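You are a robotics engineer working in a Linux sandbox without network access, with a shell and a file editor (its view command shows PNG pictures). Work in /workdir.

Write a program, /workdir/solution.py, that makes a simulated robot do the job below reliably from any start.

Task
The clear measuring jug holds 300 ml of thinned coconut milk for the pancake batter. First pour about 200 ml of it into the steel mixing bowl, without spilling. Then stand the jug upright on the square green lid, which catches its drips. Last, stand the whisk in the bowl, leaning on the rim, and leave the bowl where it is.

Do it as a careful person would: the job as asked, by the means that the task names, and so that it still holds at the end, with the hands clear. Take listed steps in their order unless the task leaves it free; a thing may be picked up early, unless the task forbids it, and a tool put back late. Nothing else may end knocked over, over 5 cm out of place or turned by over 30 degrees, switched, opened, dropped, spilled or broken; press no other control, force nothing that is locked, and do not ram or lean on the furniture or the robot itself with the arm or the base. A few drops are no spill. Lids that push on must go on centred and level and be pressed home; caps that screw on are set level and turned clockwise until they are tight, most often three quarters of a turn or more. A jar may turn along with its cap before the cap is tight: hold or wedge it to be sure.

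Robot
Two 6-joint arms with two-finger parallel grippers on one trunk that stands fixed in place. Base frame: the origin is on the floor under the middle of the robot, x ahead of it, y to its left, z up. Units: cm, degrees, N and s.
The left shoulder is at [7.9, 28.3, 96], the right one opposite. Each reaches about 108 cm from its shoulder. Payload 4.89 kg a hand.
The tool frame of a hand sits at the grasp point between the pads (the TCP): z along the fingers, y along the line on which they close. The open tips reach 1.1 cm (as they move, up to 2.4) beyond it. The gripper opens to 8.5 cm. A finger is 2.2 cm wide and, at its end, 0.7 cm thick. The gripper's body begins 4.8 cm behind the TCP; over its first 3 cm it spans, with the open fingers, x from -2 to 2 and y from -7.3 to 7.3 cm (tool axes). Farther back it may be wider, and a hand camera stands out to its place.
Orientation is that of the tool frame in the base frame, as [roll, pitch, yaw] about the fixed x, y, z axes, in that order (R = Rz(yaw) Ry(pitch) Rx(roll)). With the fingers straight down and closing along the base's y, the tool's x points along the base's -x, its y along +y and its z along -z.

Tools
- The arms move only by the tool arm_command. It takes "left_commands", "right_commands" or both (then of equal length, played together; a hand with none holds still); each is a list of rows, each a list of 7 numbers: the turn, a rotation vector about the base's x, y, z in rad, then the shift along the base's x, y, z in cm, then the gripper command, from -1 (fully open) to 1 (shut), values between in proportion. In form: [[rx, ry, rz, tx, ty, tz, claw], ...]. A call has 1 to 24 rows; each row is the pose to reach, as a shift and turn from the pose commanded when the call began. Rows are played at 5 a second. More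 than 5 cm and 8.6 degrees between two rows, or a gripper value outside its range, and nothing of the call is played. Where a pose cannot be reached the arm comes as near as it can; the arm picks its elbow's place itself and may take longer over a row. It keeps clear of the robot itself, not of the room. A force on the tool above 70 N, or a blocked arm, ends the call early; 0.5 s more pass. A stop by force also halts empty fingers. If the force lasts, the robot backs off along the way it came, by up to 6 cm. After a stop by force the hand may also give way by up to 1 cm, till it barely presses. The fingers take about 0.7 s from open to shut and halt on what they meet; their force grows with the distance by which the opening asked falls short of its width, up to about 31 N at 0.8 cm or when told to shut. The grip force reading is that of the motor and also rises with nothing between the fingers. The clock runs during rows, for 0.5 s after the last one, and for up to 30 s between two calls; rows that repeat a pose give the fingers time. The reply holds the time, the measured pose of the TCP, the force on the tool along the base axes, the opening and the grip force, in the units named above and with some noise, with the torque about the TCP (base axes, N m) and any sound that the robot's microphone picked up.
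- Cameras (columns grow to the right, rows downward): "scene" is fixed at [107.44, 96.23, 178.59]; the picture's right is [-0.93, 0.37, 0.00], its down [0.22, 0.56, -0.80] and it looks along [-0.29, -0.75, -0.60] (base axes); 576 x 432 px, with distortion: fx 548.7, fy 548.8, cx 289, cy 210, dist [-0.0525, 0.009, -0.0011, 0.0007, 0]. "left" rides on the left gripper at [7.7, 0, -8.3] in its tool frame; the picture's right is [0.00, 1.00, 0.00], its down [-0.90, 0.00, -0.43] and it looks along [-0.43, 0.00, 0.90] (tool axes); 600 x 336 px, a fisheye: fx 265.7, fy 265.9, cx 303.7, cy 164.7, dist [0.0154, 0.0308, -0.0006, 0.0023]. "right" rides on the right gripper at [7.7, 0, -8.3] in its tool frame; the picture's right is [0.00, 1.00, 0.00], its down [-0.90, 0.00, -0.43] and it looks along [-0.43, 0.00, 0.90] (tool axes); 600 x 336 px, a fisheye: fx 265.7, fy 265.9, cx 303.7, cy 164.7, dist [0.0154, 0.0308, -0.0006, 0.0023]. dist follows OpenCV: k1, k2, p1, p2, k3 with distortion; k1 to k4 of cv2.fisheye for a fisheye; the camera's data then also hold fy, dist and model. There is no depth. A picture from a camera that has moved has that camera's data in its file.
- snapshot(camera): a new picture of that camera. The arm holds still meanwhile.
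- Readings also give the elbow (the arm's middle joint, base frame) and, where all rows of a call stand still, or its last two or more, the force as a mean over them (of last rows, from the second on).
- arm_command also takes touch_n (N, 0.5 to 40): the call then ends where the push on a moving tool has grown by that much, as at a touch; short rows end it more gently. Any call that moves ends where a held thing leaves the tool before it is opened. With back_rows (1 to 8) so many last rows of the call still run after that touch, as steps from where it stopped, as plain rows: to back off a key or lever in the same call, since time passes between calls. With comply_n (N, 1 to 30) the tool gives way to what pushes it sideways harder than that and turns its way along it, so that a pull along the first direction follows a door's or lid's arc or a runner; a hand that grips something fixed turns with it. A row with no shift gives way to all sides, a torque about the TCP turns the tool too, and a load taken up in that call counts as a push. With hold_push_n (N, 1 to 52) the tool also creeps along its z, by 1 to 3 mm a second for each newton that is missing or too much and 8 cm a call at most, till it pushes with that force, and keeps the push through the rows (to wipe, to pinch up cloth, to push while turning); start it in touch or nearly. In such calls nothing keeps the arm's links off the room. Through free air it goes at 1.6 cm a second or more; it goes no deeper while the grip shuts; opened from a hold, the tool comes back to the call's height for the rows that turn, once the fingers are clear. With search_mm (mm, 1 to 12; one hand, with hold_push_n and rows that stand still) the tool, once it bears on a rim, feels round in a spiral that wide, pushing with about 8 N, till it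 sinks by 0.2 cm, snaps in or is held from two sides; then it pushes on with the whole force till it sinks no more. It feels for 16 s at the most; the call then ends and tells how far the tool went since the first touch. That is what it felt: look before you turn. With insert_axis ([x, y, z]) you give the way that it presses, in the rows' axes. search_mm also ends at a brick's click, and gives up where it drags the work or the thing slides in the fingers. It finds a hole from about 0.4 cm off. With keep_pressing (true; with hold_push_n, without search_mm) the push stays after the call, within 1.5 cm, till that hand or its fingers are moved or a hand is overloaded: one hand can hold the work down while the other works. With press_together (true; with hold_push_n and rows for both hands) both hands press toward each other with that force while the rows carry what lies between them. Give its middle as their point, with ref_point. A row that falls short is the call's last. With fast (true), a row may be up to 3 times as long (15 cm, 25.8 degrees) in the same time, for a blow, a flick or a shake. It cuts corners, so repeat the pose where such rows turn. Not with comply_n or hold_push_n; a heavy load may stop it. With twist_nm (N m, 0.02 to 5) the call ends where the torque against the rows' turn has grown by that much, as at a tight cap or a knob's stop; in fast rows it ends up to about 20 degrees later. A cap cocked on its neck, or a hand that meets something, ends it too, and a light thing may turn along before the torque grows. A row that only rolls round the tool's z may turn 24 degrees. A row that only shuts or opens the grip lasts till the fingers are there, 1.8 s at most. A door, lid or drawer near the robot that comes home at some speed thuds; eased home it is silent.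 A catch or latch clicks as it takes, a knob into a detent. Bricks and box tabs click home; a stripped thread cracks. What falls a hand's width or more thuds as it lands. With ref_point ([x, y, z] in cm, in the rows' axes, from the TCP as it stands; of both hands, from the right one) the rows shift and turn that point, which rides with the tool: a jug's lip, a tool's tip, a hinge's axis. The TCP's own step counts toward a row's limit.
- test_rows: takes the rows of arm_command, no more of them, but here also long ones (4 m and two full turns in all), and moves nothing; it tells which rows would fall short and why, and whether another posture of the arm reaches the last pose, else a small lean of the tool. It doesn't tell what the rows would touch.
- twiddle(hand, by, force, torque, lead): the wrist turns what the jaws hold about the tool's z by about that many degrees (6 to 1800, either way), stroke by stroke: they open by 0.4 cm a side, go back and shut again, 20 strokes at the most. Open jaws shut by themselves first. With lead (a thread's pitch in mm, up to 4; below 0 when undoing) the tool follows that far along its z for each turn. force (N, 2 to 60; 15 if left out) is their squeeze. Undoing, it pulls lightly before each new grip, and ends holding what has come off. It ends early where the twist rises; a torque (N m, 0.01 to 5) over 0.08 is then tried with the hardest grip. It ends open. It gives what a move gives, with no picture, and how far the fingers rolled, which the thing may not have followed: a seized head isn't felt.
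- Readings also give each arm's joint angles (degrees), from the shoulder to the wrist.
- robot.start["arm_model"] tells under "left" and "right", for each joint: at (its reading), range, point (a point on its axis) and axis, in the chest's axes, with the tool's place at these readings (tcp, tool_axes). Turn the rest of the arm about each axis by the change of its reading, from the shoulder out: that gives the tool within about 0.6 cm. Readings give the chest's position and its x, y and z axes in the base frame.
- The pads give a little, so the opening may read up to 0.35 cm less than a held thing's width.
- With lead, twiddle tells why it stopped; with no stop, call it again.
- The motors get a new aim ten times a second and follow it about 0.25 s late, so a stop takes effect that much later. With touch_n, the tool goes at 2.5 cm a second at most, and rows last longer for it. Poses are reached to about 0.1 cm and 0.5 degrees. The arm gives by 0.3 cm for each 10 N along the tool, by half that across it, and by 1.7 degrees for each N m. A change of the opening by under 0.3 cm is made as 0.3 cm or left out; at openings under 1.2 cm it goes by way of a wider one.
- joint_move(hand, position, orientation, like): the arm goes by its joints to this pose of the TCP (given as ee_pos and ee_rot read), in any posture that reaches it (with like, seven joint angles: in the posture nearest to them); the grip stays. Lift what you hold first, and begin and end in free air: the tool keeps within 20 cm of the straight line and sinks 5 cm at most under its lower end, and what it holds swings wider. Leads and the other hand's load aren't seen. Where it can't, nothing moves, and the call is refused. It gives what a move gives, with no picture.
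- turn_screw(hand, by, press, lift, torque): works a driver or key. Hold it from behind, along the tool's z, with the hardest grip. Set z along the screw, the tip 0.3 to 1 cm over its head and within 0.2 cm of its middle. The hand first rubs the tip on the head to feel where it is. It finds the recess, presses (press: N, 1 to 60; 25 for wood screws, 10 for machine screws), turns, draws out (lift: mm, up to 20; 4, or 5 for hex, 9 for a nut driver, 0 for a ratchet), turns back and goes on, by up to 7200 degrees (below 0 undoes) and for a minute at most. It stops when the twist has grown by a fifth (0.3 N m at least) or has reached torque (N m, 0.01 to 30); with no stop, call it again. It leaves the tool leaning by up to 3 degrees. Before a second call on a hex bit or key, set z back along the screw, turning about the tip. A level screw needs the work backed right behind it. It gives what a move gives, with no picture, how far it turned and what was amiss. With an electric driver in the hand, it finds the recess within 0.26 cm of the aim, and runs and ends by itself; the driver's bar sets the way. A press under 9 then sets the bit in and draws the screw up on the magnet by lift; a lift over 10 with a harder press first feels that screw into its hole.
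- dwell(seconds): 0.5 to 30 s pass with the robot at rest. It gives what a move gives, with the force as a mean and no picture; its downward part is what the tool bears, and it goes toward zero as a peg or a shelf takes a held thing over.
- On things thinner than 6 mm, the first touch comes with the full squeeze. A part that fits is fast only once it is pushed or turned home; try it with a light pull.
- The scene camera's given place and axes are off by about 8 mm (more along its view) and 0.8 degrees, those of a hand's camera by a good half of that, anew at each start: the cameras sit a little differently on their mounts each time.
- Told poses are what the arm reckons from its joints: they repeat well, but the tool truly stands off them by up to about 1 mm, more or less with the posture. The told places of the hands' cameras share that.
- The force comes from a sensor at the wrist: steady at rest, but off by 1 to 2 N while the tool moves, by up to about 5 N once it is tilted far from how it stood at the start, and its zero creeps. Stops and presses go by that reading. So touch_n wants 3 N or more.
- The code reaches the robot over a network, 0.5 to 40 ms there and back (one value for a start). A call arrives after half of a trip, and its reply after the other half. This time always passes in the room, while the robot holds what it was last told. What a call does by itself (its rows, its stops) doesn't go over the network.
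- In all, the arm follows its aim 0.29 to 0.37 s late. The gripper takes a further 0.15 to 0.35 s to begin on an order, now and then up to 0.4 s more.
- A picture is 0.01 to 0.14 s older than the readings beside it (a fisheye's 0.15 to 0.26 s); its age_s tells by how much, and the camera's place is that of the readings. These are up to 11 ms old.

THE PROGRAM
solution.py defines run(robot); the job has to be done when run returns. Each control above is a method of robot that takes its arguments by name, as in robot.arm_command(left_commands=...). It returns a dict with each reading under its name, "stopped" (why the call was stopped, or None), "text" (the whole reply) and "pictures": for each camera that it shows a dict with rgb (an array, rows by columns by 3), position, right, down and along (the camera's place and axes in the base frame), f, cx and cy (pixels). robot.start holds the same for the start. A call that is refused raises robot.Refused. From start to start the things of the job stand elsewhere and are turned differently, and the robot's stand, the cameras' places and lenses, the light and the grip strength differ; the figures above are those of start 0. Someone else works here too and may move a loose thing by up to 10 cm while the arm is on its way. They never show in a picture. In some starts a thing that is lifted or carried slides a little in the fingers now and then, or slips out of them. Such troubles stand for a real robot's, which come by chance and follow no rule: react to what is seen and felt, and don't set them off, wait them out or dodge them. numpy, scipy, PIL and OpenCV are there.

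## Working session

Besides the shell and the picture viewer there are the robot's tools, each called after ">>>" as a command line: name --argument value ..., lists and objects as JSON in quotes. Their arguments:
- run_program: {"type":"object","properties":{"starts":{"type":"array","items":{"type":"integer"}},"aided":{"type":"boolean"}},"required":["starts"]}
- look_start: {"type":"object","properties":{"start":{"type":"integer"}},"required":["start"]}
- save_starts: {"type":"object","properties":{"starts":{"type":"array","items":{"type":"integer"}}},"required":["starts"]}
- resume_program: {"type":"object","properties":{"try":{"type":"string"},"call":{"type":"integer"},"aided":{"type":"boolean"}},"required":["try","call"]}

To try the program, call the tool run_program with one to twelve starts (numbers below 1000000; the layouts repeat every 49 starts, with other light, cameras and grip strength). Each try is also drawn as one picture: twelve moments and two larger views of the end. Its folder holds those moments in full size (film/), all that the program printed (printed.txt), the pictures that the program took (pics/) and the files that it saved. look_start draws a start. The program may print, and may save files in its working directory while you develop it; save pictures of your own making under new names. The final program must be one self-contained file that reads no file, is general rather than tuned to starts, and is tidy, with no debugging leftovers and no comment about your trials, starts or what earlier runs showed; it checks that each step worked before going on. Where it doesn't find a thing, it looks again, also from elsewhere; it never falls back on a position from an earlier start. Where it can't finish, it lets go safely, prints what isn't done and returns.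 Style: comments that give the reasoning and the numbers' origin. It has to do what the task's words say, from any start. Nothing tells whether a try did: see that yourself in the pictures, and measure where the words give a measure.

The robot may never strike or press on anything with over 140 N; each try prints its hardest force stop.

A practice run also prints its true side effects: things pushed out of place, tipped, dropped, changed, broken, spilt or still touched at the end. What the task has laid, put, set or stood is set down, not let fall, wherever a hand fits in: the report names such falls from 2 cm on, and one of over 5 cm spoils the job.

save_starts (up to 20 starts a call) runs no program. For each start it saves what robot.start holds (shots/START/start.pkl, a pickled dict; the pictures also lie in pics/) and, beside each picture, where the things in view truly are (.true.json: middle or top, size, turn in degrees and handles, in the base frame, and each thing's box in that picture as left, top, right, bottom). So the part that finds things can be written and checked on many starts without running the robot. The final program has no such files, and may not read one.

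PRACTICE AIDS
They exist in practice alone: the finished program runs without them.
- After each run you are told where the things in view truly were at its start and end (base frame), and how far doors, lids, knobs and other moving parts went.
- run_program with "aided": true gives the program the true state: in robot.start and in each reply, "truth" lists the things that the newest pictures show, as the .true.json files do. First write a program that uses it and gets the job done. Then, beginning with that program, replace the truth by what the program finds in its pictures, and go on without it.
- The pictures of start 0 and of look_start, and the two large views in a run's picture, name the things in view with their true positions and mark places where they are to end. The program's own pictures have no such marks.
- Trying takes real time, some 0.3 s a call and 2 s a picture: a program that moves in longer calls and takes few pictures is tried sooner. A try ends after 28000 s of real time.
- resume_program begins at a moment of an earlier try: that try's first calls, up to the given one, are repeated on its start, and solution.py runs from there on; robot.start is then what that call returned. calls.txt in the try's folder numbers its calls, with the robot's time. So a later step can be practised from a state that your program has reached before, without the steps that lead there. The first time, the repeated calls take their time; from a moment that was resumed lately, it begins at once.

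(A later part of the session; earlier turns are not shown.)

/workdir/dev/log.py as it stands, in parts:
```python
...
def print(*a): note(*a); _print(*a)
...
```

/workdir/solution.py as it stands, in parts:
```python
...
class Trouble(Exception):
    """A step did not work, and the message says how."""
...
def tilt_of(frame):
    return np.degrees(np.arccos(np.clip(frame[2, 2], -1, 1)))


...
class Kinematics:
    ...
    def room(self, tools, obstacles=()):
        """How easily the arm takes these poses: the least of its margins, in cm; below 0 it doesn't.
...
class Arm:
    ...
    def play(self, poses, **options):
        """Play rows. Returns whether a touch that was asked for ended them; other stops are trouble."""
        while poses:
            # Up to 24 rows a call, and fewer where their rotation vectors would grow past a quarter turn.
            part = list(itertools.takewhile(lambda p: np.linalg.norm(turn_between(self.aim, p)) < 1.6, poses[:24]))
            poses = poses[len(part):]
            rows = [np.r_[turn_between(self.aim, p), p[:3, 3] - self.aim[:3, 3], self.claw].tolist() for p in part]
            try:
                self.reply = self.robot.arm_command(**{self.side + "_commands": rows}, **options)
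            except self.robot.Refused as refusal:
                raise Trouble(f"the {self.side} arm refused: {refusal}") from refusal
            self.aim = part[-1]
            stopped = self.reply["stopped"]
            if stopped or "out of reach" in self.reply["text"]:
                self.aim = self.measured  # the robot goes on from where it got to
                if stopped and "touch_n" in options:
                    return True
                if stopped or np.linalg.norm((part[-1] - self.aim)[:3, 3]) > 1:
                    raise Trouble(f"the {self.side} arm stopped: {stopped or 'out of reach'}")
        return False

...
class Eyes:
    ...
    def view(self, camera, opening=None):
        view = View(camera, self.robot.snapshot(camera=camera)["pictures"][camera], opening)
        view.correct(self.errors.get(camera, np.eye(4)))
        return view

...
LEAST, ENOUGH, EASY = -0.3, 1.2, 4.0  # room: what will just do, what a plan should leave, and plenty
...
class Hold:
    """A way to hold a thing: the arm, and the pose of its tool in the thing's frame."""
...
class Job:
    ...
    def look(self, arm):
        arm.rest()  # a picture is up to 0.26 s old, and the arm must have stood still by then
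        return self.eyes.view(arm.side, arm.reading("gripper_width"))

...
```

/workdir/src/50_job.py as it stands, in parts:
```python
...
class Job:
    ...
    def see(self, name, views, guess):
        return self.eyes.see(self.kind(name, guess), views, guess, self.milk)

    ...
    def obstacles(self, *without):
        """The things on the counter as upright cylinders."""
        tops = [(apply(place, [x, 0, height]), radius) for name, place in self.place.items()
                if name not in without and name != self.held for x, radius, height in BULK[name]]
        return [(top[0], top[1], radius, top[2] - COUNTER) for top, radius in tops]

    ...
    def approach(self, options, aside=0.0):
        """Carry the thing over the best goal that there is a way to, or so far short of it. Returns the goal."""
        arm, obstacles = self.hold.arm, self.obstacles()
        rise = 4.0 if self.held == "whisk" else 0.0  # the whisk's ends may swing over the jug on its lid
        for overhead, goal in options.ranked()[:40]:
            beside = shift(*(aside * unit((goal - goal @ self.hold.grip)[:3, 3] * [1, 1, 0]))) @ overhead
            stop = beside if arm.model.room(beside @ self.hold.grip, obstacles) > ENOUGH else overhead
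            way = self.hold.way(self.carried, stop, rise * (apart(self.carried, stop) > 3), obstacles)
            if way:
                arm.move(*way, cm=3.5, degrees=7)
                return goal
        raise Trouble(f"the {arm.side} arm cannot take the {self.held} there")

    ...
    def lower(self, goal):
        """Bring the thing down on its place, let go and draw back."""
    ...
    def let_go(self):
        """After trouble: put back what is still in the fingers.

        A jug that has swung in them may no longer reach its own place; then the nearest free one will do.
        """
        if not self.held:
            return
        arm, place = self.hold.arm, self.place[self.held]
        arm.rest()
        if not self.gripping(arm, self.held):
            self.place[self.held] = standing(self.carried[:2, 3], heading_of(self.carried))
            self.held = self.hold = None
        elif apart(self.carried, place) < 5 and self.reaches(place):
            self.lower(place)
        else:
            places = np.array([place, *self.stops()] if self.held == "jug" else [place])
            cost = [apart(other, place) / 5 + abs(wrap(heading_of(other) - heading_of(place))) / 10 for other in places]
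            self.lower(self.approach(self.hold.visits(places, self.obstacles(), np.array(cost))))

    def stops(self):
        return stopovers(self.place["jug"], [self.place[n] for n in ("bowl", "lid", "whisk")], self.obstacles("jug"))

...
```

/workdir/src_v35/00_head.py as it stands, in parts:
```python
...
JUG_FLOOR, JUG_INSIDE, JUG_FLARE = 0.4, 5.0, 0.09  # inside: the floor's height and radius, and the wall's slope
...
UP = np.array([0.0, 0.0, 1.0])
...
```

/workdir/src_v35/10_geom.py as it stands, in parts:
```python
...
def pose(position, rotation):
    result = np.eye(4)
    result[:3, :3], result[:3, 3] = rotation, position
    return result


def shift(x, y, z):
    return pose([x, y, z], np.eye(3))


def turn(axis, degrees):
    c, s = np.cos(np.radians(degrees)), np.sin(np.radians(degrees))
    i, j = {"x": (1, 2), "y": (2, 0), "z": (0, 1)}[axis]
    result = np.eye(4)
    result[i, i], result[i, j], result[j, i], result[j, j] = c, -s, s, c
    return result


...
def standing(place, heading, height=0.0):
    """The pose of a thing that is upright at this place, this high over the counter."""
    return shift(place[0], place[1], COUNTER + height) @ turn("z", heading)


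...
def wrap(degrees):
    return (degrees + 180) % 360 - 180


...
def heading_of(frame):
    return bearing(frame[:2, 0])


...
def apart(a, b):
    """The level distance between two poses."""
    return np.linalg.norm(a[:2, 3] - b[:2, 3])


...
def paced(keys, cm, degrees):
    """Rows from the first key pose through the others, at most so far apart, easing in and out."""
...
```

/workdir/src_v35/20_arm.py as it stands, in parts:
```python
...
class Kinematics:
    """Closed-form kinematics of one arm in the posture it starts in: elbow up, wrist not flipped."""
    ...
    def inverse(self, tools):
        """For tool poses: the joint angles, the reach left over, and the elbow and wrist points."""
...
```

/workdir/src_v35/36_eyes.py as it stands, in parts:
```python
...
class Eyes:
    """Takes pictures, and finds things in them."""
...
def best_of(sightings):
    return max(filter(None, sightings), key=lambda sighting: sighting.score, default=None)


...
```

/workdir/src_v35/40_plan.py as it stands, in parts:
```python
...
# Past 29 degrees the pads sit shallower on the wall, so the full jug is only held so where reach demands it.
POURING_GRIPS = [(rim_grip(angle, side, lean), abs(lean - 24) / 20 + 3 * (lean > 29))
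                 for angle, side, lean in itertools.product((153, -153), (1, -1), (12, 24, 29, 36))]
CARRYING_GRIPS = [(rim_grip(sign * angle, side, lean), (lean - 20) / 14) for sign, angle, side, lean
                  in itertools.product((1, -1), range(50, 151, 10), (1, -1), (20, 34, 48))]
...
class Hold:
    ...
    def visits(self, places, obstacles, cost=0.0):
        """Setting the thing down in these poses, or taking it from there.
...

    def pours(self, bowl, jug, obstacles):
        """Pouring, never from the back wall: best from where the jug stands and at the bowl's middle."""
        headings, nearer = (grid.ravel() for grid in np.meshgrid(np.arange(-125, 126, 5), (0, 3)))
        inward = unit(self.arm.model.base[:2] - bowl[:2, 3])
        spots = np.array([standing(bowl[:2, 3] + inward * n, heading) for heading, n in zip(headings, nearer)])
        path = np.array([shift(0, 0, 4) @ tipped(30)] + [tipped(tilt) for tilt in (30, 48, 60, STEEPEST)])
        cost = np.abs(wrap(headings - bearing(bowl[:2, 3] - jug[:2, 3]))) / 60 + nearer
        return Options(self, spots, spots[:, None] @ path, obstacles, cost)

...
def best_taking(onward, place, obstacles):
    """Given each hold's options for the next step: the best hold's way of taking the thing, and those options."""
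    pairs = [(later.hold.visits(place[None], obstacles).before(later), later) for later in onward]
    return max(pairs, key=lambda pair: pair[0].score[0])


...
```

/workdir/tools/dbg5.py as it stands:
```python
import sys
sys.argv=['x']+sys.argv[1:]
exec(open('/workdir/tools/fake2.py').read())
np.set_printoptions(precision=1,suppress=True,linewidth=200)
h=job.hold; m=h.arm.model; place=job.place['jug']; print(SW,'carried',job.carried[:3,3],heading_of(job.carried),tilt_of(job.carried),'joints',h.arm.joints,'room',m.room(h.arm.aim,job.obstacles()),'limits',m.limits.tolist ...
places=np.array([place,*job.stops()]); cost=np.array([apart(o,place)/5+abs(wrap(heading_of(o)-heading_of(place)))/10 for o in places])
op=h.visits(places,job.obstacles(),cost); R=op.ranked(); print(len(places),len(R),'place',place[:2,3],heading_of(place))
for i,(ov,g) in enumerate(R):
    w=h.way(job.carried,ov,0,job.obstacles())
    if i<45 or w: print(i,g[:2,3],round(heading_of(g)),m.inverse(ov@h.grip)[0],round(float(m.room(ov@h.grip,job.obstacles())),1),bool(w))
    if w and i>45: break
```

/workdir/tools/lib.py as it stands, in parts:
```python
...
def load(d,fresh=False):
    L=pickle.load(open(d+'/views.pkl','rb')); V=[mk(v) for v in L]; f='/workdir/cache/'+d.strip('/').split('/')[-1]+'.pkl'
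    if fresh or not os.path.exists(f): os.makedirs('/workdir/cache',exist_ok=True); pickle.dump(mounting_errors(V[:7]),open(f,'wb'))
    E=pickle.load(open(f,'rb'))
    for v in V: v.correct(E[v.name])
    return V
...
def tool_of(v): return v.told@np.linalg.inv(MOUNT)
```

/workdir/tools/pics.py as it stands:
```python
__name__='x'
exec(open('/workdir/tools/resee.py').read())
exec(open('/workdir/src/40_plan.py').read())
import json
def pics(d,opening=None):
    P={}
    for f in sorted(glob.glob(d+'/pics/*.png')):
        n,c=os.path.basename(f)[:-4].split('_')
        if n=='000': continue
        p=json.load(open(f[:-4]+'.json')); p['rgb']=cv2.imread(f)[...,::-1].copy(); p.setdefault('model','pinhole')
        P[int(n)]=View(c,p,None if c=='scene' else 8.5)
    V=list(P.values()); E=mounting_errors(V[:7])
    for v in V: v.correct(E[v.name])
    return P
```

```bash
cd /workdir && python - <<'E'
def edit(p,*pairs):
    s=open(p).read()
    for old,new in pairs:
        assert s.count(old)==1,old; s=s.replace(old,new)
    open(p,'w').write(s)
edit('src/40_plan.py',('''    def pours(self, bowl, jug, obstacles):''','''    def refuges(self, places, origin, obstacles):
        """Putting the jug down at one of these places, as near as may be to how it stood.

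        As a last resort it comes down askew, on the edge of its foot, and settles when it is let go:
        16 degrees about the pinch bring the wrist 10 cm nearer, and are a third of what would topple it.
        """
        goals, costs = [], []
        for place, swing in itertools.product(places, (0, 8, -8, 16, -16)):
            swung = place @ self.grip @ turn("y", swing) @ np.linalg.inv(self.grip)
            goals.append(pose(place[:3, 3] + UP * JUG_INSIDE * abs(np.sin(np.radians(swing))), swung[:3, :3]))
            turned = abs(wrap(heading_of(place) - heading_of(origin)))
            costs.append(apart(place, origin) / 5 + turned / 10 + 4 * abs(swing))
        return self.visits(np.array(goals), obstacles, np.array(costs))

    def pours(self, bowl, jug, obstacles):'''))
edit('src/50_job.py',('''        A jug that has swung in them may no longer reach its own place; then the nearest free one will do.
''','''        A jug that has swung in them may no longer reach its own place; then another will do.
'''),('''        else:
            places = np.array([place, *self.stops()] if self.held == "jug" else [place])
            cost = [apart(other, place) / 5 + abs(wrap(heading_of(other) - heading_of(place))) / 10 for other in places]
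            self.lower(self.approach(self.hold.visits(places, self.obstacles(), np.array(cost))))
''','''        elif self.held == "whisk":
            self.lower(self.approach(self.hold.visits(place[None], self.obstacles())))
        else:
            goal = self.approach(self.hold.refuges([place, *self.stops()], place, self.obstacles()))
            self.lower(goal)
            self.place["jug"] = standing(goal[:2, 3], heading_of(goal))
'''))
E
for c in 1.5 2; do rm -rf /tmp/v$c; cp -r src /tmp/v$c; sed -i "s/+ 3 \* (lean > 29)/+ $c * (lean > 29)/" /tmp/v$c/40_plan.py; done
export OMP_NUM_THREADS=1; (timeout 570 python tools/fake2.py /tmp/v1.5 1 0 > /tmp/h15.txt 2>&1 & timeout 570 python tools/fake2.py /tmp/v2 1 0 > /tmp/h2.txt 2>&1; wait); python - <<'E'
import re
for f in ('/tmp/fa.txt','/tmp/h15.txt','/tmp/h2.txt','/tmp/fc.txt'):
    L=open(f).read().splitlines()
    T=[[(int(a),float(b)) for a,b in re.findall(r'jug (?:lean)?(\d+) ?[LR] (-?[\d.]+)',l)] for l in L]
    print(f,len(L),'takes',sum(map(len,T)),'lean36',[i for i,t in enumerate(T) if any(a==36 for a,b in t)],'tight',[(i,min(b for a,b in t)) for i,t in enumerate(T) if min(b for a,b in t)<1.5])
E
python tools/fake2.py src 2 0.45 5 | cut -c1-300
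```

```text
/tmp/fa.txt 49 takes 67 lean36 [1, 5, 7, 8, 9, 11, 12, 18, 20, 21, 22, 23, 26, 27, 29, 32, 33, 35, 36, 38, 42, 43, 46, 47] tight [(10, 1.4), (12, 0.6), (16, 1.4)]
/tmp/h15.txt 49 takes 69 lean36 [1, 12, 36, 47] tight [(5, 0.8), (9, 1.4), (10, 1.4), (12, 0.6), (16, 1.4), (32, 1.4), (46, 0.5)]
/tmp/h2.txt 49 takes 69 lean36 [12] tight [(5, 0.8), (9, 1.4), (10, 1.4), (12, 0.6), (16, 1.4), (32, 1.4), (36, 0.6), (46, 0.5), (47, 0.5)]
/tmp/fc.txt 49 takes 69 lean36 [12] tight [(5, 0.8), (9, 1.4), (10, 1.4), (12, 0.6), (16, 1.4), (32, 1.4), (36, 0.6), (46, 0.5), (47, 0.5)]
 5 ok 320s room -1.7 short 0 | jug 20R 4.8 ->5cm sw0 | jug 29L 0.8 ->0cm sw20 | jug 20R 4.0 ->0cm sw0 | jug 29L 0.9 ->27cm sw0 | whisk 10L 3.7 ->29cm {'jug is sliding out of fingers.': 1}
```

```bash
cd /workdir && rm -rf /tmp/v1 /tmp/vk; cp -r src /tmp/v1; sed -i "s/+ 3 \* (lean > 29)/+ 1 * (lean > 29)/" /tmp/v1/40_plan.py; cp -r /tmp/v1.5 /tmp/vk; sed -i 's/return max(pairs, key=lambda pair: pair\[0\].score\[0\])/return max(pairs, key=lambda pair: (pair[0].room[0] >= ENOUGH, pair[0].score[0]))/' /tmp/vk/40_plan.py; grep -c 'room\[0\] >= ENOUGH' /tmp/vk/40_plan.py
export OMP_NUM_THREADS=1; (timeout 570 python tools/fake2.py /tmp/v1 1 0 > /tmp/h1.txt 2>&1 & timeout 570 python tools/fake2.py /tmp/vk 1 0 > /tmp/hk.txt 2>&1; wait); python - <<'E'
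import re
for f in ('/tmp/h1.txt','/tmp/hk.txt'):
    L=open(f).read().splitlines()
    T=[[(int(a),float(b)) for a,b in re.findall(r'jug (?:lean)?(\d+) ?[LR] (-?[\d.]+)',l)] for l in L]
    print(f,len(L),sum(' ok ' in l for l in L),'takes',sum(map(len,T)),'lean36',[i for i,t in enumerate(T) if any(a==36 for a,b in t)],'tight',[(i,min(b for a,b in t)) for i,t in enumerate(T) if min(b for a,b in t)<1.5])
E
diff /tmp/h15.txt /tmp/hk.txt; diff /tmp/h15.txt /tmp/h1.txt
```

```text
1
/tmp/h1.txt 49 49 takes 67 lean36 [1, 5, 8, 12, 36, 46, 47] tight [(9, 1.4), (10, 1.4), (12, 0.6), (16, 1.4), (32, 1.4)]
/tmp/hk.txt 49 49 takes 67 lean36 [1, 5, 12, 36, 46, 47] tight [(9, 1.4), (10, 1.4), (12, 0.6), (16, 1.4), (32, 1.4)]
6c6
<  5 ok 186s room 0.8 short 0 | jug 20R 4.8 ->5cm sw0 | jug 29L 0.8 ->27cm sw0 | whisk 10L 3.7 ->29cm 
---
>  5 ok 161s room 1.2 short 0 | jug 36L 2.5 ->32cm sw0 | whisk 10L 3.7 ->29cm 
12c12
< 11 ok 179s room 1.0 short 0 | jug 20R 8.4 ->10cm sw0 | jug 29L 3.4 ->21cm sw0 | whisk -10L 1.0 ->34cm 
---
> 11 ok 183s room 2.0 short 0 | jug 20R 8.4 ->10cm sw0 | jug 29L 3.4 ->21cm sw0 | whisk -40L 1.3 ->21cm 
47,48c47,48
< 46 ok 186s room 0.2 short 0 | jug 20R 8.6 ->0cm sw0 | jug 29R 0.5 ->37cm sw0 | whisk 10L 6.8 ->29cm 
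< 47 ok 176s room 1.8 short 0 | jug 20L 4.4 ->5cm sw0 | jug 36L 2.3 ->40cm sw0 | whisk 10L 2.8 ->38cm 
---
> 46 ok 184s room 1.8 short 0 | jug 20R 8.6 ->0cm sw0 | jug 36R 1.8 ->37cm sw0 | whisk 10L 6.8 ->29cm 
> 47 ok 141s room 1.8 short 0 | jug 36L 2.1 ->40cm sw0 | whisk 10L 2.8 ->38cm 
6c6
<  5 ok 186s room 0.8 short 0 | jug 20R 4.8 ->5cm sw0 | jug 29L 0.8 ->27cm sw0 | whisk 10L 3.7 ->29cm 
---
>  5 ok 161s room 1.2 short 0 | jug 36L 2.5 ->32cm sw0 | whisk 10L 3.7 ->29cm 
9c9
<  8 ok 173s room 1.4 short 0 | jug 24L 2.1 ->32cm sw0 | whisk 40L 6.0 ->56cm 
---
>  8 ok 159s room 1.3 short 0 | jug 36L 3.0 ->32cm sw0 | whisk 40L 6.0 ->56cm 
47,48c47,48
< 46 ok 186s room 0.2 short 0 | jug 20R 8.6 ->0cm sw0 | jug 29R 0.5 ->37cm sw0 | whisk 10L 6.8 ->29cm 
< 47 ok 176s room 1.8 short 0 | jug 20L 4.4 ->5cm sw0 | jug 36L 2.3 ->40cm sw0 | whisk 10L 2.8 ->38cm 
---
> 46 ok 184s room 1.8 short 0 | jug 20R 8.6 ->0cm sw0 | jug 36R 1.8 ->37cm sw0 | whisk 10L 6.8 ->29cm 
> 47 ok 141s room 1.8 short 0 | jug 36L 2.1 ->40cm sw0 | whisk 10L 2.8 ->38cm 
```

```bash
cd /workdir && sed -i "s/ + 3 \* (lean > 29))/ + (lean > 29))/" src/40_plan.py && sed -n 30,40p src/40_plan.py && awk 'length>120' src/*.py; export OMP_NUM_THREADS=1; (for s in 2 4; do timeout 280 python tools/fake2.py src $s 0.45 > /tmp/s$s.txt 2>&1; done & for s in 1 3; do timeout 280 python tools/fake2.py src $s 0.22 > /tmp/s$s.txt 2>&1; done; wait); for s in 1 2 3 4; do echo $s $(wc -l < /tmp/s$s.txt) ok $(grep -c ' ok ' /tmp/s$s.txt) troubled $(grep -c '{' /tmp/s$s.txt); grep -v ' ok .*short 0' /tmp/s$s.txt | cut -c1-260; done
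```

```text
    return shift(-9.0, 0, 1.3) @ turn("y", -lean) @ turn("z", 90 + 90 * side) @ turn("y", 180) @ shift(0, 0, -back)


# The jug's slim handle pivots between the pads, and so does the wall at its sides once the jug is
# tipped. Right beside the handle the tipping load presses across the pads, which they bear well.
# Each grip comes with a cost, in cm of room: a moderate lean holds best and gives the camera the best view.
# Past 29 degrees the pads sit shallower on the wall, so the full jug is only held so where reach demands it.
POURING_GRIPS = [(rim_grip(angle, side, lean), abs(lean - 24) / 20 + (lean > 29))
                 for angle, side, lean in itertools.product((153, -153), (1, -1), (12, 24, 29, 36))]
CARRYING_GRIPS = [(rim_grip(sign * angle, side, lean), (lean - 20) / 14) for sign, angle, side, lean
                  in itertools.product((1, -1), range(50, 151, 10), (1, -1), (20, 34, 48))]
1 49 ok 49 troubled 19
 0 ok 184s room -1.7 short 1 | jug 20R 5.6 ->5cm sw-14 | jug 24L 3.9 ->26cm sw22 | whisk -10L 4.3 ->44cm 
27 ok 259s room -1.8 short 1 | jug 20R 6.1 ->16cm sw14 | jug 29L 2.6 ->5cm sw22 | jug 20R 6.0 ->23cm sw0 | whisk -40L 2.2 ->30cm {'left arm stopped: out of reach.': 1}
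32 ok 238s room -1.7 short 1 | jug 29L 1.4 ->16cm sw22 | jug 24L 2.7 ->20cm sw-10 | whisk -10L 5.3 ->50cm {'jug is sliding out of fingers.': 1}
2 49 ok 49 troubled 31
 0 ok 184s room -1.7 short 1 | jug 20R 5.6 ->5cm sw12 | jug 24L 3.9 ->26cm sw-20 | whisk -10L 4.3 ->44cm 
 7 ok 228s room -1.7 short 1 | jug 29L 4.2 ->5cm sw22 | jug 24L 3.2 ->53cm sw0 | whisk 10L 2.7 ->49cm {'left arm stopped: out of reach.': 1}
43 ok 261s room -2.6 short 1 | jug 48L 2.3 ->16cm sw-13 | jug 29L 2.1 ->0cm sw18 | jug 20R 2.3 ->44cm sw0 | whisk -40L 0.2 ->33cm {'left arm stopped: out of reach.': 1}
46 ok 218s room -3.5 short 1 | jug 20R 8.6 ->0cm sw-17 | jug 36R 1.8 ->37cm sw11 | whisk 10L 6.8 ->29cm {'right arm stopped: out of reach.': 1}
3 49 ok 49 troubled 21
 1 ok 151s room -1.7 short 1 | jug 36L 4.0 ->32cm sw22 | whisk -40L 3.6 ->36cm 
11 ok 204s room -3.5 short 1 | jug 20R 8.4 ->10cm sw-18 | jug 29L 3.4 ->21cm sw11 | whisk -10L 1.0 ->34cm {'right arm stopped: out of reach.': 1}
38 ok 281s room -3.0 short 1 | jug 20R 6.3 ->0cm sw0 | jug 29L 2.1 ->0cm sw22 | jug 29L 4.2 ->43cm sw0 | whisk -10L 0.7 ->36cm {'left arm stopped: out of reach.': 1}
46 ok 245s room -2.9 short 1 | jug 20R 8.6 ->0cm sw0 | jug 36R 1.8 ->5cm sw22 | jug 20R 6.7 ->32cm sw6 | whisk 10L 6.8 ->29cm {'right arm stopped: out of reach.': 1}
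4 42 ok 41 troubled 26
 1 HELD 67s room 2.2 short 0 | jug 36L 4.0 {'jug is sliding out of fingers.': 1, 'left arm cannot take jug there.': 13, 'left arm cannot take jug there': 1}
 2 ok 206s room -3.0 short 1 | jug 20R 4.7 ->16cm sw-21 | jug 24L 4.9 ->27cm sw0 | whisk 10L 4.5 ->29cm {'right arm stopped: out of reach.': 1}
18 ok 229s room -1.7 short 1 | jug 29L 3.0 ->0cm sw22 | jug 29L 3.0 ->33cm sw0 | whisk -10L 6.1 ->51cm {"jug has swung in fingers and can't be tipp": 1}
24 ok 224s room -3.5 short 1 | jug 29L 3.3 ->0cm sw22 | jug 29L 3.3 ->37cm sw0 | whisk -10L 6.5 ->47cm {'left arm stopped: out of reach.': 1}
```

```bash
cd /workdir && python - <<'E'
s=open('tools/dbg5.py').read()
s=s.replace("op=h.visits(places,job.obstacles(),cost)","op=h.refuges(list(places),place,job.obstacles())")
open('tools/dbg5.py','w').write(s)
E
OMP_NUM_THREADS=1 timeout 500 python tools/dbg5.py src 4 0.45 1 | cut -c1-200
```

```text
 1 HELD 67s room 2.2 short 0 | jug 36L 4.0 {'jug is sliding out of fingers.': 1, 'left arm cannot take jug there.': 13, 'left arm cannot take jug there': 1}
{'left': 0, 'swing': np.float64(-22.0), 'slide': 2.3099164727347055, 'sign': np.int64(-1)} carried [104.8   7.3  98.2] 109.99999999999999 29.999999999999993 joints [  10.9   58.    44.8  176.    85.8 
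385 648 place [90.4 -4. ] 13.5
0 [90.4 -4. ] 13 [ 6.4 47.8 48.2 90.7 32.  76.7] 4.0 False
1 [90.4 -4. ] 15 [ 6.5 46.9 50.5 94.7 31.8 79.7] 3.9 False
2 [91.9  0.8] 15 [ 3.2 47.2 48.6 87.7 32.2 73.3] 4.1 False
3 [87.9  0.4] 15 [ 3.6 41.  59.8 93.4 32.1 74.2] 4.0 False
4 [85.7 -2.2] 15 [ 5.6 38.9 64.1 98.7 31.9 77.8] 4.0 False
5 [85.5 -2.9] 15 [ 6.1 39.  64.3 99.8 31.9 78.8] 4.0 False
6 [85.6 -5.2] 15 [  7.8  40.2  62.9 102.3  31.8  82. ] 3.9 False
7 [87.3 -7.9] 15 [  9.5  44.2  56.6 102.8  31.8  85.3] 3.9 False
8 [90.4 -4. ] 30 [  8.2  42.1  65.7 130.3  34.8 109.7] 4.9 False
9 [85.4  4.7] 15 [ 0.5 35.8 67.2 90.7 32.6 68.4] 4.2 False
10 [81.1 -0.4] 15 [  4.5  31.8  75.4 101.1  32.   75.8] 4.0 False
11 [80.7 -1.8] 15 [  5.6  31.9  75.7 103.3  31.9  77.8] 4.0 False
12 [80.7 -6.4] 15 [  9.2  34.4  73.2 109.1  31.8  84.7] 3.9 False
13 [ 84.2 -11.8] 15 [ 12.7  42.3  61.2 110.6  32.1  91.2] 4.0 False
14 [91.9  0.8] 30 [  4.6  41.3  65.8 124.6  33.6 103.7] 4.5 False
15 [87.9  0.4] 30 [  5.1  36.3  74.6 129.2  33.7 104.7] 4.6 False
16 [85.7 -2.2] 30 [  7.3  35.1  77.4 133.7  34.4 108.2] 4.8 False
17 [85.5 -2.9] 30 [  7.8  35.2  77.3 134.6  34.7 109.2] 4.9 False
18 [85.6 -5.2] 30 [  9.6  36.7  75.4 136.5  35.4 112. ] 5.1 False
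19 [87.3 -7.9] 30 [ 11.4  40.6  69.2 136.5  36.1 114.8] 5.4 False
20 [81.1 -0.4] 0 [ 4.1 40.5 55.7 68.2 36.6 49.5] 5.5 False
21 [80.7 -1.8] 0 [ 5.1 40.3 56.3 69.9 36.1 51.1] 5.4 False
22 [80.7 -6.4] 0 [ 8.5 42.3 53.8 73.7 34.7 56.3] 4.9 False
23 [75.5  1.7] 15 [  2.9  23.9  86.9 102.3  32.2  72.9] 4.1 False
24 [74.8 -0.5] 15 [  4.8  24.   87.5 106.1  32.   76.5] 4.0 False
25 [74.9 -7.9] 15 [ 11.1  28.3  83.8 116.6  31.9  88.3] 4.0 False
26 [90.4 -4. ] 45 [ 11.1  40.7  72.3 154.1  44.4 133.6] 8.1 False
27 [85.5 -2.9] 0 [ 5.6 49.3 40.5 63.7 35.9 51.8] 4.4 False
28 [85.7 -2.2] 0 [ 5.1 49.5 40.1 62.9 36.1 51.1] 4.3 False
29 [85.4  4.7] 30 [  1.8  31.   82.  126.4  32.8  98.8] 4.3 False
30 [81.1 -0.4] 30 [  6.2  28.5  87.6 136.   34.1 106.5] 4.7 False
31 [80.7 -1.8] 30 [  7.4  28.9  87.5 137.9  34.5 108.5] 4.8 False
32 [80.7 -6.4] 30 [ 11.2  31.9  83.9 142.3  36.1 114.5] 5.4 False
33 [85.6 -5.2] 0 [ 7.2 50.5 38.8 65.3 35.2 54.3] 4.0 False
34 [ 84.2 -11.8] 30 [ 14.8  39.6  71.9 142.1  37.8 119.8] 5.9 False
35 [85.4  4.7] 0 [ 0.4 46.5 44.2 58.6 38.5 44.3] 5.4 False
36 [75.5  1.7] 0 [ 2.6 31.6 69.9 71.9 37.3 47.4] 5.8 False
37 [74.8 -0.5] 0 [ 4.4 31.3 70.8 74.6 36.5 50. ] 5.5 False
38 [74.9 -7.9] 0 [10.2 34.5 67.5 81.9 34.1 59.1] 4.7 False
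39 [91.9  0.8] 45 [  7.2  39.7  73.5 151.1  42.  129.3] 7.3 False
40 [87.9  0.4] 45 [  8.   35.2  81.3 155.2  42.4 130.2] 7.5 False
41 [85.7 -2.2] 45 [ 10.3  34.3  83.3 158.2  43.9 132.8] 8.0 False
42 [85.5 -2.9] 45 [ 10.9  34.5  83.1 158.6  44.3 133.5] 8.1 False
43 [85.6 -5.2] 45 [ 12.8  35.9  80.9 159.2  45.5 135.4] 8.5 False
44 [87.3 -7.9] 45 [ 14.5  39.6  74.7 158.   46.8 137.3] 8.9 False
77 [90.4 -4. ] 120 [  31.3   55.1   47.7  154.7  121.5 -164.7] 2.4 True
```

```bash
cd /workdir && sed -i 's/in options.ranked()\[:40\]:/in options.ranked():/' src/50_job.py && grep -n 'ranked()' src/50_job.py; export OMP_NUM_THREADS=1; (for s in 4 6 8 10; do timeout 900 python tools/fake2.py src $s 0.45 > /tmp/s$s.txt 2>&1; done & for s in 5 7 9 11; do timeout 900 python tools/fake2.py src $s 0.28 > /tmp/s$s.txt 2>&1; done; wait); for s in 4 5 6 7 8 9 10 11; do echo $s $(wc -l < /tmp/s$s.txt) ok $(grep -c ' ok ' /tmp/s$s.txt) troubled $(grep -c '{' /tmp/s$s.txt); grep -v ' ok ' /tmp/s$s.txt | cut -c1-300; done
```

```text
217:        for overhead, goal in options.ranked():
Still running in the background as job /tmp/bash_jobs.1000/a58ffb64ffb5 (pid 12536).
```

```bash
cat /tmp/bash_jobs.1000/a58ffb64ffb5/stdout
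```

```text
217:        for overhead, goal in options.ranked():
4 49 ok 49 troubled 31
5 49 ok 49 troubled 17
6 49 ok 49 troubled 29
7 49 ok 49 troubled 23
8 49 ok 49 troubled 29
9 49 ok 49 troubled 24
10 49 ok 49 troubled 27
11 49 ok 49 troubled 27
```

```bash
cd /workdir && cat src/*.py > solution.py && cat >> solution.py <<'E'


# ---- TEST ONLY: force the askew set-down twice
FORCED=[3,4]; NOW=[]
_ref=Hold.refuges
def refuges(s,places,origin,obstacles):
    o=_ref(s,places,origin,obstacles)
    if NOW:
        k=NOW.pop(); keep=np.arange(len(o.room))%5==k
        if (o.room[keep]>=LEAST).any(): o.room=np.where(keep,o.room,-9)
    return o
Hold.refuges=refuges
_come=Job.come_over
def come(s,name,options,aside=0.):
    g=_come(s,name,options,aside)
    if s.held=='jug' and FORCED: NOW.append(FORCED.pop()); raise Trouble('forced')
    return g
Job.come_over=come
_low=Job.lower
def low(s,goal):
    name,arm=s.held,s.hold.arm; _low(s,goal)
    if name=='jug':
        print('set down',goal[:3,3].round(1),'tilt',round(tilt_of(goal)),'head',round(heading_of(goal)),'t',arm.reply['time'],arm.reply.get('sound'))
        if tilt_of(goal)>5: s.look(arm)
Job.lower=low
_sur=Job.survey
def sur(s):
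    _sur(s); print('survey: jug',s.place['jug'][:3,3].round(1),round(heading_of(s.place['jug'])))
Job.survey=sur
E
python -c "import ast;ast.parse(open('solution.py').read())"
```

```text
(no output)
```

>>> run_program --starts '[149090,34,4]'

```text
start 149090: the program ran to its end; ended at 312 s after 183 calls; force stops 0; side effects: mixing bowl was pushed out of place; jug is still touched; something was spilt; picture: runs/039_start149090/film.png
truly, at the start (base frame, cm): measuring jug middle [89.1, -16.8, 86.3], turned 108.0 degrees; steel mixing bowl middle [94.5, 39.4, 85.7], turned -141.0 degrees; green tub lid middle [67.7, -26.3, 80.5], turned -145.0 degrees; whisk middle [57.6, 3.5, 82.7], turned 72.0 degrees; mixing bowl top [94.5, 39.4, 80.4], turned -141.0 degrees
truly, at the end (base frame, cm): measuring jug middle [94.5, 29.9, 100.8], turned -122.0 degrees; steel mixing bowl middle [96.2, 45.8, 85.7], turned -176.0 degrees; green tub lid middle [67.7, -26.3, 80.5], turned -145.0 degrees; whisk middle [57.6, 3.5, 82.7], turned 72.0 degrees; egg middle [122.2, 28.3, 82.6], turned -95.0 degrees; side plate middle [122.5, 30.0, 81.3], turned -90.0 degrees; egg middle [124.2, 33.3, 82.6], turned -117.0 degrees; teaspoon middle [119.0, 9.0, 80.7], turned -86.0 degrees; sugar dish middle [126.0, 14.5, 82.0], turned -90.0 degrees; kitchen scale tare button middle [81.7, 60.6, 81.9], slid to -0.0 (shut 0.0, open 0.2); bag of flour middle [126.5, 53.1, 89.9], turned -82.0 degrees
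truly, parts that move: kitchen scale tare button slides from 0 (shut) to 2 (open) mm: -0 at the start, -0 to -0 on the way, -0 at the end
survey: jug [ 89.5 -17.2  80. ] -71
Trouble: forced.
set down [82.2  3.4 81.4] tilt 16 head -93 t 117.3 None
survey: jug [82.8  3.6 80. ] -115
Trouble: the left arm stopped: stopped in row 6 (left hand): the held thing left the tool; the commanded pose is now the measured one.
survey: jug [94.4 24.7 80. ] -24
Trouble: forced.
Trouble: the left arm stopped: out of reach.
Trouble: the left arm stopped: out of reach.
Trouble: the left arm stopped: out of reach.
Trouble: the left arm stopped: out of reach.
Trouble: the left arm stopped: out of reach.
Trouble: the left arm stopped: out of reach.
Trouble: the left arm stopped: out of reach.
Trouble: the left arm stopped: out of reach.
Trouble: the left arm stopped: out of reach.
Trouble: the left arm stopped: out of reach.
Trouble: the left arm stopped: out of reach.
Trouble: the left arm stopped: out of reach.
Not done: pouring 200 ml into the bowl; standing the jug on the lid; standing the whisk in the bowl.

start 34: the program ran to its end; ended at 404 s after 262 calls; force stops 0; side effects: none; picture: runs/039_start34/film.png
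truly, at the start (base frame, cm): measuring jug middle [76.5, -5.4, 86.3], turned -176.0 degrees; steel mixing bowl middle [75.5, 20.0, 85.7], turned -82.0 degrees; green tub lid middle [61.4, -33.0, 80.5], turned 52.0 degrees; whisk middle [54.7, 7.6, 82.7], turned -95.0 degrees; mixing bowl top [75.5, 20.0, 80.4], turned -82.0 degrees
truly, at the end (base frame, cm): measuring jug middle [60.8, -33.2, 87.0], turned -178.0 degrees; steel mixing bowl middle [75.5, 20.0, 85.7], turned -82.0 degrees; green tub lid middle [61.4, -33.1, 80.5], turned 52.0 degrees; whisk middle [75.6, 25.8, 90.1], turned -90.0 degrees; mixing bowl top [75.5, 20.0, 80.4], turned -82.0 degrees
truly, parts that move: kitchen scale tare button slides from 0 (shut) to 2 (open) mm: -0 at the start, -0 to -0 on the way, -0 at the end
survey: jug [77.2 -5.4 80. ] 6
Trouble: forced.
set down [77.2 -5.2 81.4] tilt 16 head 4 t 98.0 None
survey: jug [76.5 -5.7 80. ] 18
Trouble: forced.
set down [76.5 -5.6 81.4] tilt 16 head 13 t 196.2 None
survey: jug [76.  -4.6 80. ] -1
set down [ 61.4 -33.1  80.6] tilt 0 head 0 t 357.9 None
Done, with 201 ml poured.

start 4: the program ran to its end; ended at 483 s after 311 calls; force stops 0; side effects: none; picture: runs/039_start4/film.png
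truly, at the start (base frame, cm): measuring jug middle [87.1, 2.5, 86.3], turned -160.0 degrees; steel mixing bowl middle [86.2, 37.3, 85.7], turned -119.0 degrees; green tub lid middle [58.2, -23.2, 80.5], turned -14.0 degrees; whisk middle [58.2, 17.9, 82.7], turned 68.0 degrees; mixing bowl top [86.2, 37.3, 80.4], turned -119.0 degrees
truly, at the end (base frame, cm): measuring jug middle [57.6, -23.5, 87.0], turned -163.0 degrees; steel mixing bowl middle [86.2, 37.3, 85.7], turned -119.0 degrees; green tub lid middle [58.2, -23.2, 80.5], turned -14.0 degrees; whisk middle [87.5, 31.9, 90.2], turned 101.0 degrees; mixing bowl top [86.2, 37.3, 80.4], turned -119.0 degrees
survey: jug [87.8  2.9 80. ] 23
Trouble: forced.
set down [87.8  2.9 81.4] tilt 16 head 20 t 96.7 None
survey: jug [87.4  2.5 80. ] 40
Trouble: the jug does not sit well in the fingers.
set down [87.4  2.6 80. ] tilt 0 head 39 t 179.4 None
survey: jug [87.6  2.3 80. ] 38
Trouble: forced.
set down [87.7  2.4 81.4] tilt 16 head 37 t 274.3 None
survey: jug [86.8  3.1 80. ] 29
set down [ 58.2 -23.1  80.6] tilt 0 head 15 t 435.2 None
Done, with 200 ml poured.
```

```bash
cd /workdir && cat src/*.py > solution.py && grep -c "TEST ONLY" solution.py; d=runs/039_start149090; ls $d/pics | grep png | tr '\n' ' '; echo; awk 'NR>=95' $d/calls.txt | tr '\n' ';' | sed 's/arm_command/a/g; s/snapshot/S/g; s/dwell/d/g; s/ s / /g'
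```

```text
0
000_left.png 000_right.png 000_scene.png 005_right.png 008_right.png 013_right.png 020_left.png 024_left.png 029_left.png 030_scene.png 038_left.png 039_right.png 040_scene.png 049_left.png 060_left.png 062_left.png 063_right.png 064_scene.png 072_left.png 080_left.png 089_right.png 092_right.png 097_right.png 103_left.png 106_left.png 111_left.png 112_scene.png 117_left.png 118_right.png 119_scene.png 127_left.png 138_right.png 142_right.png 146_right.png 152_left.png 155_left.png 160_left.png 161_scene.png 166_left.png 167_right.png 168_scene.png 175_left.png 183_left.png 185_left.png 186_right.png 187_scene.png 
95 182.9 S;96 182.9 S;97 182.9 S;98 186.1 a;99 190.1 a;100 191.7 a;101 193.2 a;102 194.2 d;103 195.2 d;104 195.2 S;105 197.5 a;106 199.4 a;107 200.5 d;108 203.5 a;109 206.5 a;110 207.8 a;111 210.0 a;112 212.9 a;113 214.0 d;114 214.0 S;115 216.7 a;116 217.7 d;117 217.7 S;118 220.8 a;119 222.6 a;120 223.6 d;121 223.6 S;122 227.4 a;123 229.1 a;124 231.9 a;125 232.9 d;126 232.9 S;127 235.6 a;128 236.6 d;129 236.6 S;130 239.7 a;131 241.5 a;132 242.6 d;133 242.6 S;134 242.6 S;135 255.4 a;136 257.9 a;137 258.9 d;138 258.9 S;139 258.9 S;140 259.0 S;141 261.9 a;142 266.1 a;143 267.9 a;144 269.4 a;145 270.4 d;146 271.4 d;147 271.4 S;148 273.8 a;149 277.2 a;150 280.5 a;151 283.5 a;152 284.5 d;153 285.5 d;154 285.6 S;155 287.2 d;156 287.2 S;157 287.2 S;158 287.3 S;159 288.9 a;160 289.9 d;161 291.4 a;162 292.4 d;163 293.3 a;164 294.3 d;165 295.2 a;166 296.2 d;167 297.0 a;168 298.1 d;169 298.9 a;170 299.9 d;171 300.8 a;172 301.8 d;173 302.6 a;174 303.6 d;175 304.5 a;176 305.5 d;177 306.3 a;178 307.3 d;179 308.2 a;180 309.2 d;181 310.0 a;182 311.1 d;183 311.9 a;
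```

View /workdir/runs/039_start149090/film.png

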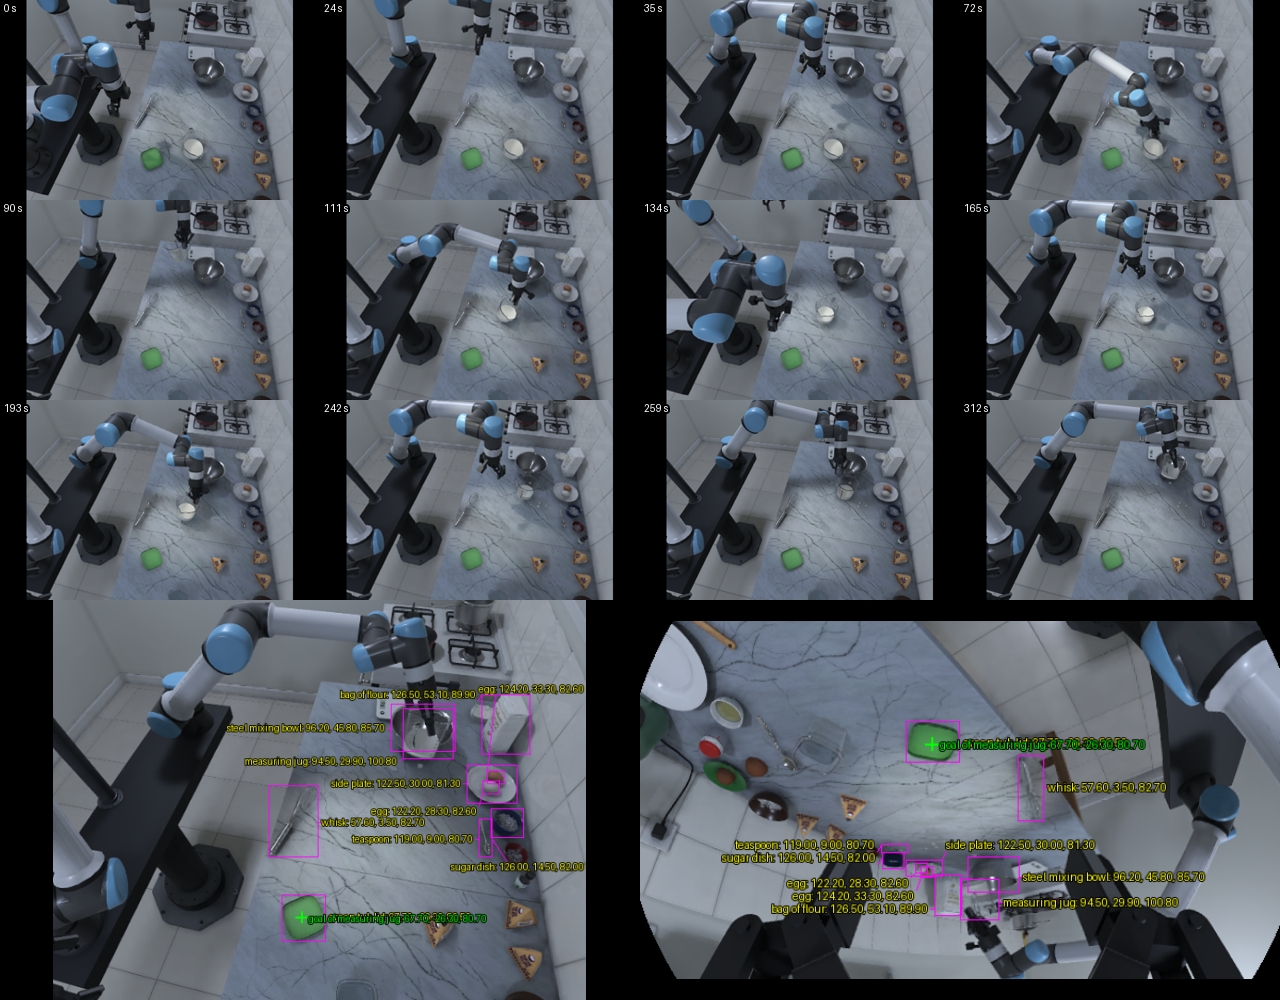

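```bash
cd /workdir && cat > tools/t149b.py <<'E'
exec(open('/workdir/tools/pics.py').read())
exec(open('/workdir/src/20_arm.py').read())
np.set_printoptions(precision=1,suppress=True,linewidth=200)
d='runs/039_start149090'; P=pics(d); E=Eyes(None)
st=pickle.load(open('shots/32/start.pkl','rb')); K=Kinematics(st['arm_model']['left'],st['chest position'])
for ns in ((49,60,72),(127,),(175,183)):
    tool=tool_of(P[ns[0]]); g0=[g for g,_ in POURING_GRIPS+CARRYING_GRIPS if tilt_of(tool@np.linalg.inv(g))<.7][0]; print('lean',round(np.degrees(np.arcsin(g0[2,0]))),g0[:3,3])
    for n in ns:
        v=P[n]; v.opening=.5; tool=tool_of(v)
        f=best_of(E.see('held jug',[v],tool@turn('y',s)@np.linalg.inv(g0)@shift(0,0,-z),300,tool) for s in (0,-9,9,-18,18) for z in (0,1.5))
        grip=np.linalg.inv(f.place)@tool; D=np.linalg.inv(tool)@f.place@g0; r=Rotation.from_matrix(D[:3,:3]).as_rotvec(degrees=True)
        print(n,f'{f.score:.2f} slid {grip[2,3]-g0[2,3]:.1f} rot {r} tilt {tilt_of(f.place):.1f} head {heading_of(f.place):.0f}',f.place[:3,3],K.inverse(tool)[0])
goal=standing([94.4,24.7],-24,4)@grip
path=paced([tool,goal],3,7.5)
for p in path[::2]: j,reach,_=K.inverse(p); print(j,round(float(reach),1),round(float(K.room(p)),1))
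E
python tools/t149b.py; python - <<'E'
import cv2,numpy as np
d='/workdir/runs/039_start149090/pics/'
im=[cv2.imread(d+n+'.png') for n in ('117_left','127_left','155_left','166_left')]
cv2.imwrite('/workdir/v/t149b.png',np.vstack([np.hstack(im[:2]),np.hstack(im[2:])]))
E
```

```text
lean 29 [-5.4  2.8 10.6]
49 0.67 slid -0.3 rot [ 0.4  0.8 -0.4] tilt 0.8 head -70 [ 89.4 -17.2  84.2] [  25.7   67.1   25.6  121.9   94.3 -161.1]
60 0.74 slid 0.2 rot [-1.5  6.2  0.5] tilt 26.4 head -87 [93.6 56.4 97.5] [-16.4  49.5  34.4 107.5  95.4 135.4]
72 0.82 slid 0.0 rot [-1.8  6.4 -0.6] tilt 14.9 head -94 [82.4  3.3 85.4] [ 12.   56.8  34.6  97.2  82.6 164.3]
lean 24 [-5.4  2.8 10.5]
127 0.79 slid 0.1 rot [ 0.1  1.  -3.1] tilt 1.2 head -113 [82.6  3.4 83.9] [  8.8  49.8  54.2 118.   69.6 139.6]
lean 29 [-5.4  2.8 10.6]
175 0.35 slid 0.5 rot [1.5 1.2 0.7] tilt 2.0 head 29 [94.6 24.2 83.7] [ -5.2  46.6  58.8 109.7  60.9  86.5]
183 0.35 slid 0.3 rot [1.8 1.7 2. ] tilt 28.3 head 140 [94.5 28.9 98. ] [  -4.2   51.1   31.   103.9   74.7 -155.7]
[  -4.6   50.4   32.8  105.    73.3 -159.5] 3.3 2.7
[  -6.1   49.2   37.5  106.9   67.6 -175.1] 4.3 -1.0
[ -7.5  49.4  39.1 105.4  62.5 168.7] 4.7 1.1
[ -8.6  50.7  38.2 101.   58.5 151.8] 4.5 3.9
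[ -9.3  53.1  34.7  94.   55.8 134.3] 3.7 3.1
[ -9.6  56.7  28.4  84.9  54.8 116.6] 2.5 1.9
[-9.6 62.3 17.9 73.8 55.4 99.3] 1.0 0.4
[-9.2 71.5  0.  59.5 57.3 82.8] -0.5 -1.7
[-8.6 72.1  0.  55.7 60.5 67.4] -1.9 -2.5
[-7.6 72.7  0.  53.3 64.4 53.1] -3.0 -3.6
[-6.5 73.3  0.  52.2 68.8 39.6] -3.6 -4.2
[-5.6 73.7  0.  52.1 72.4 30. ] -3.7 -4.3
```

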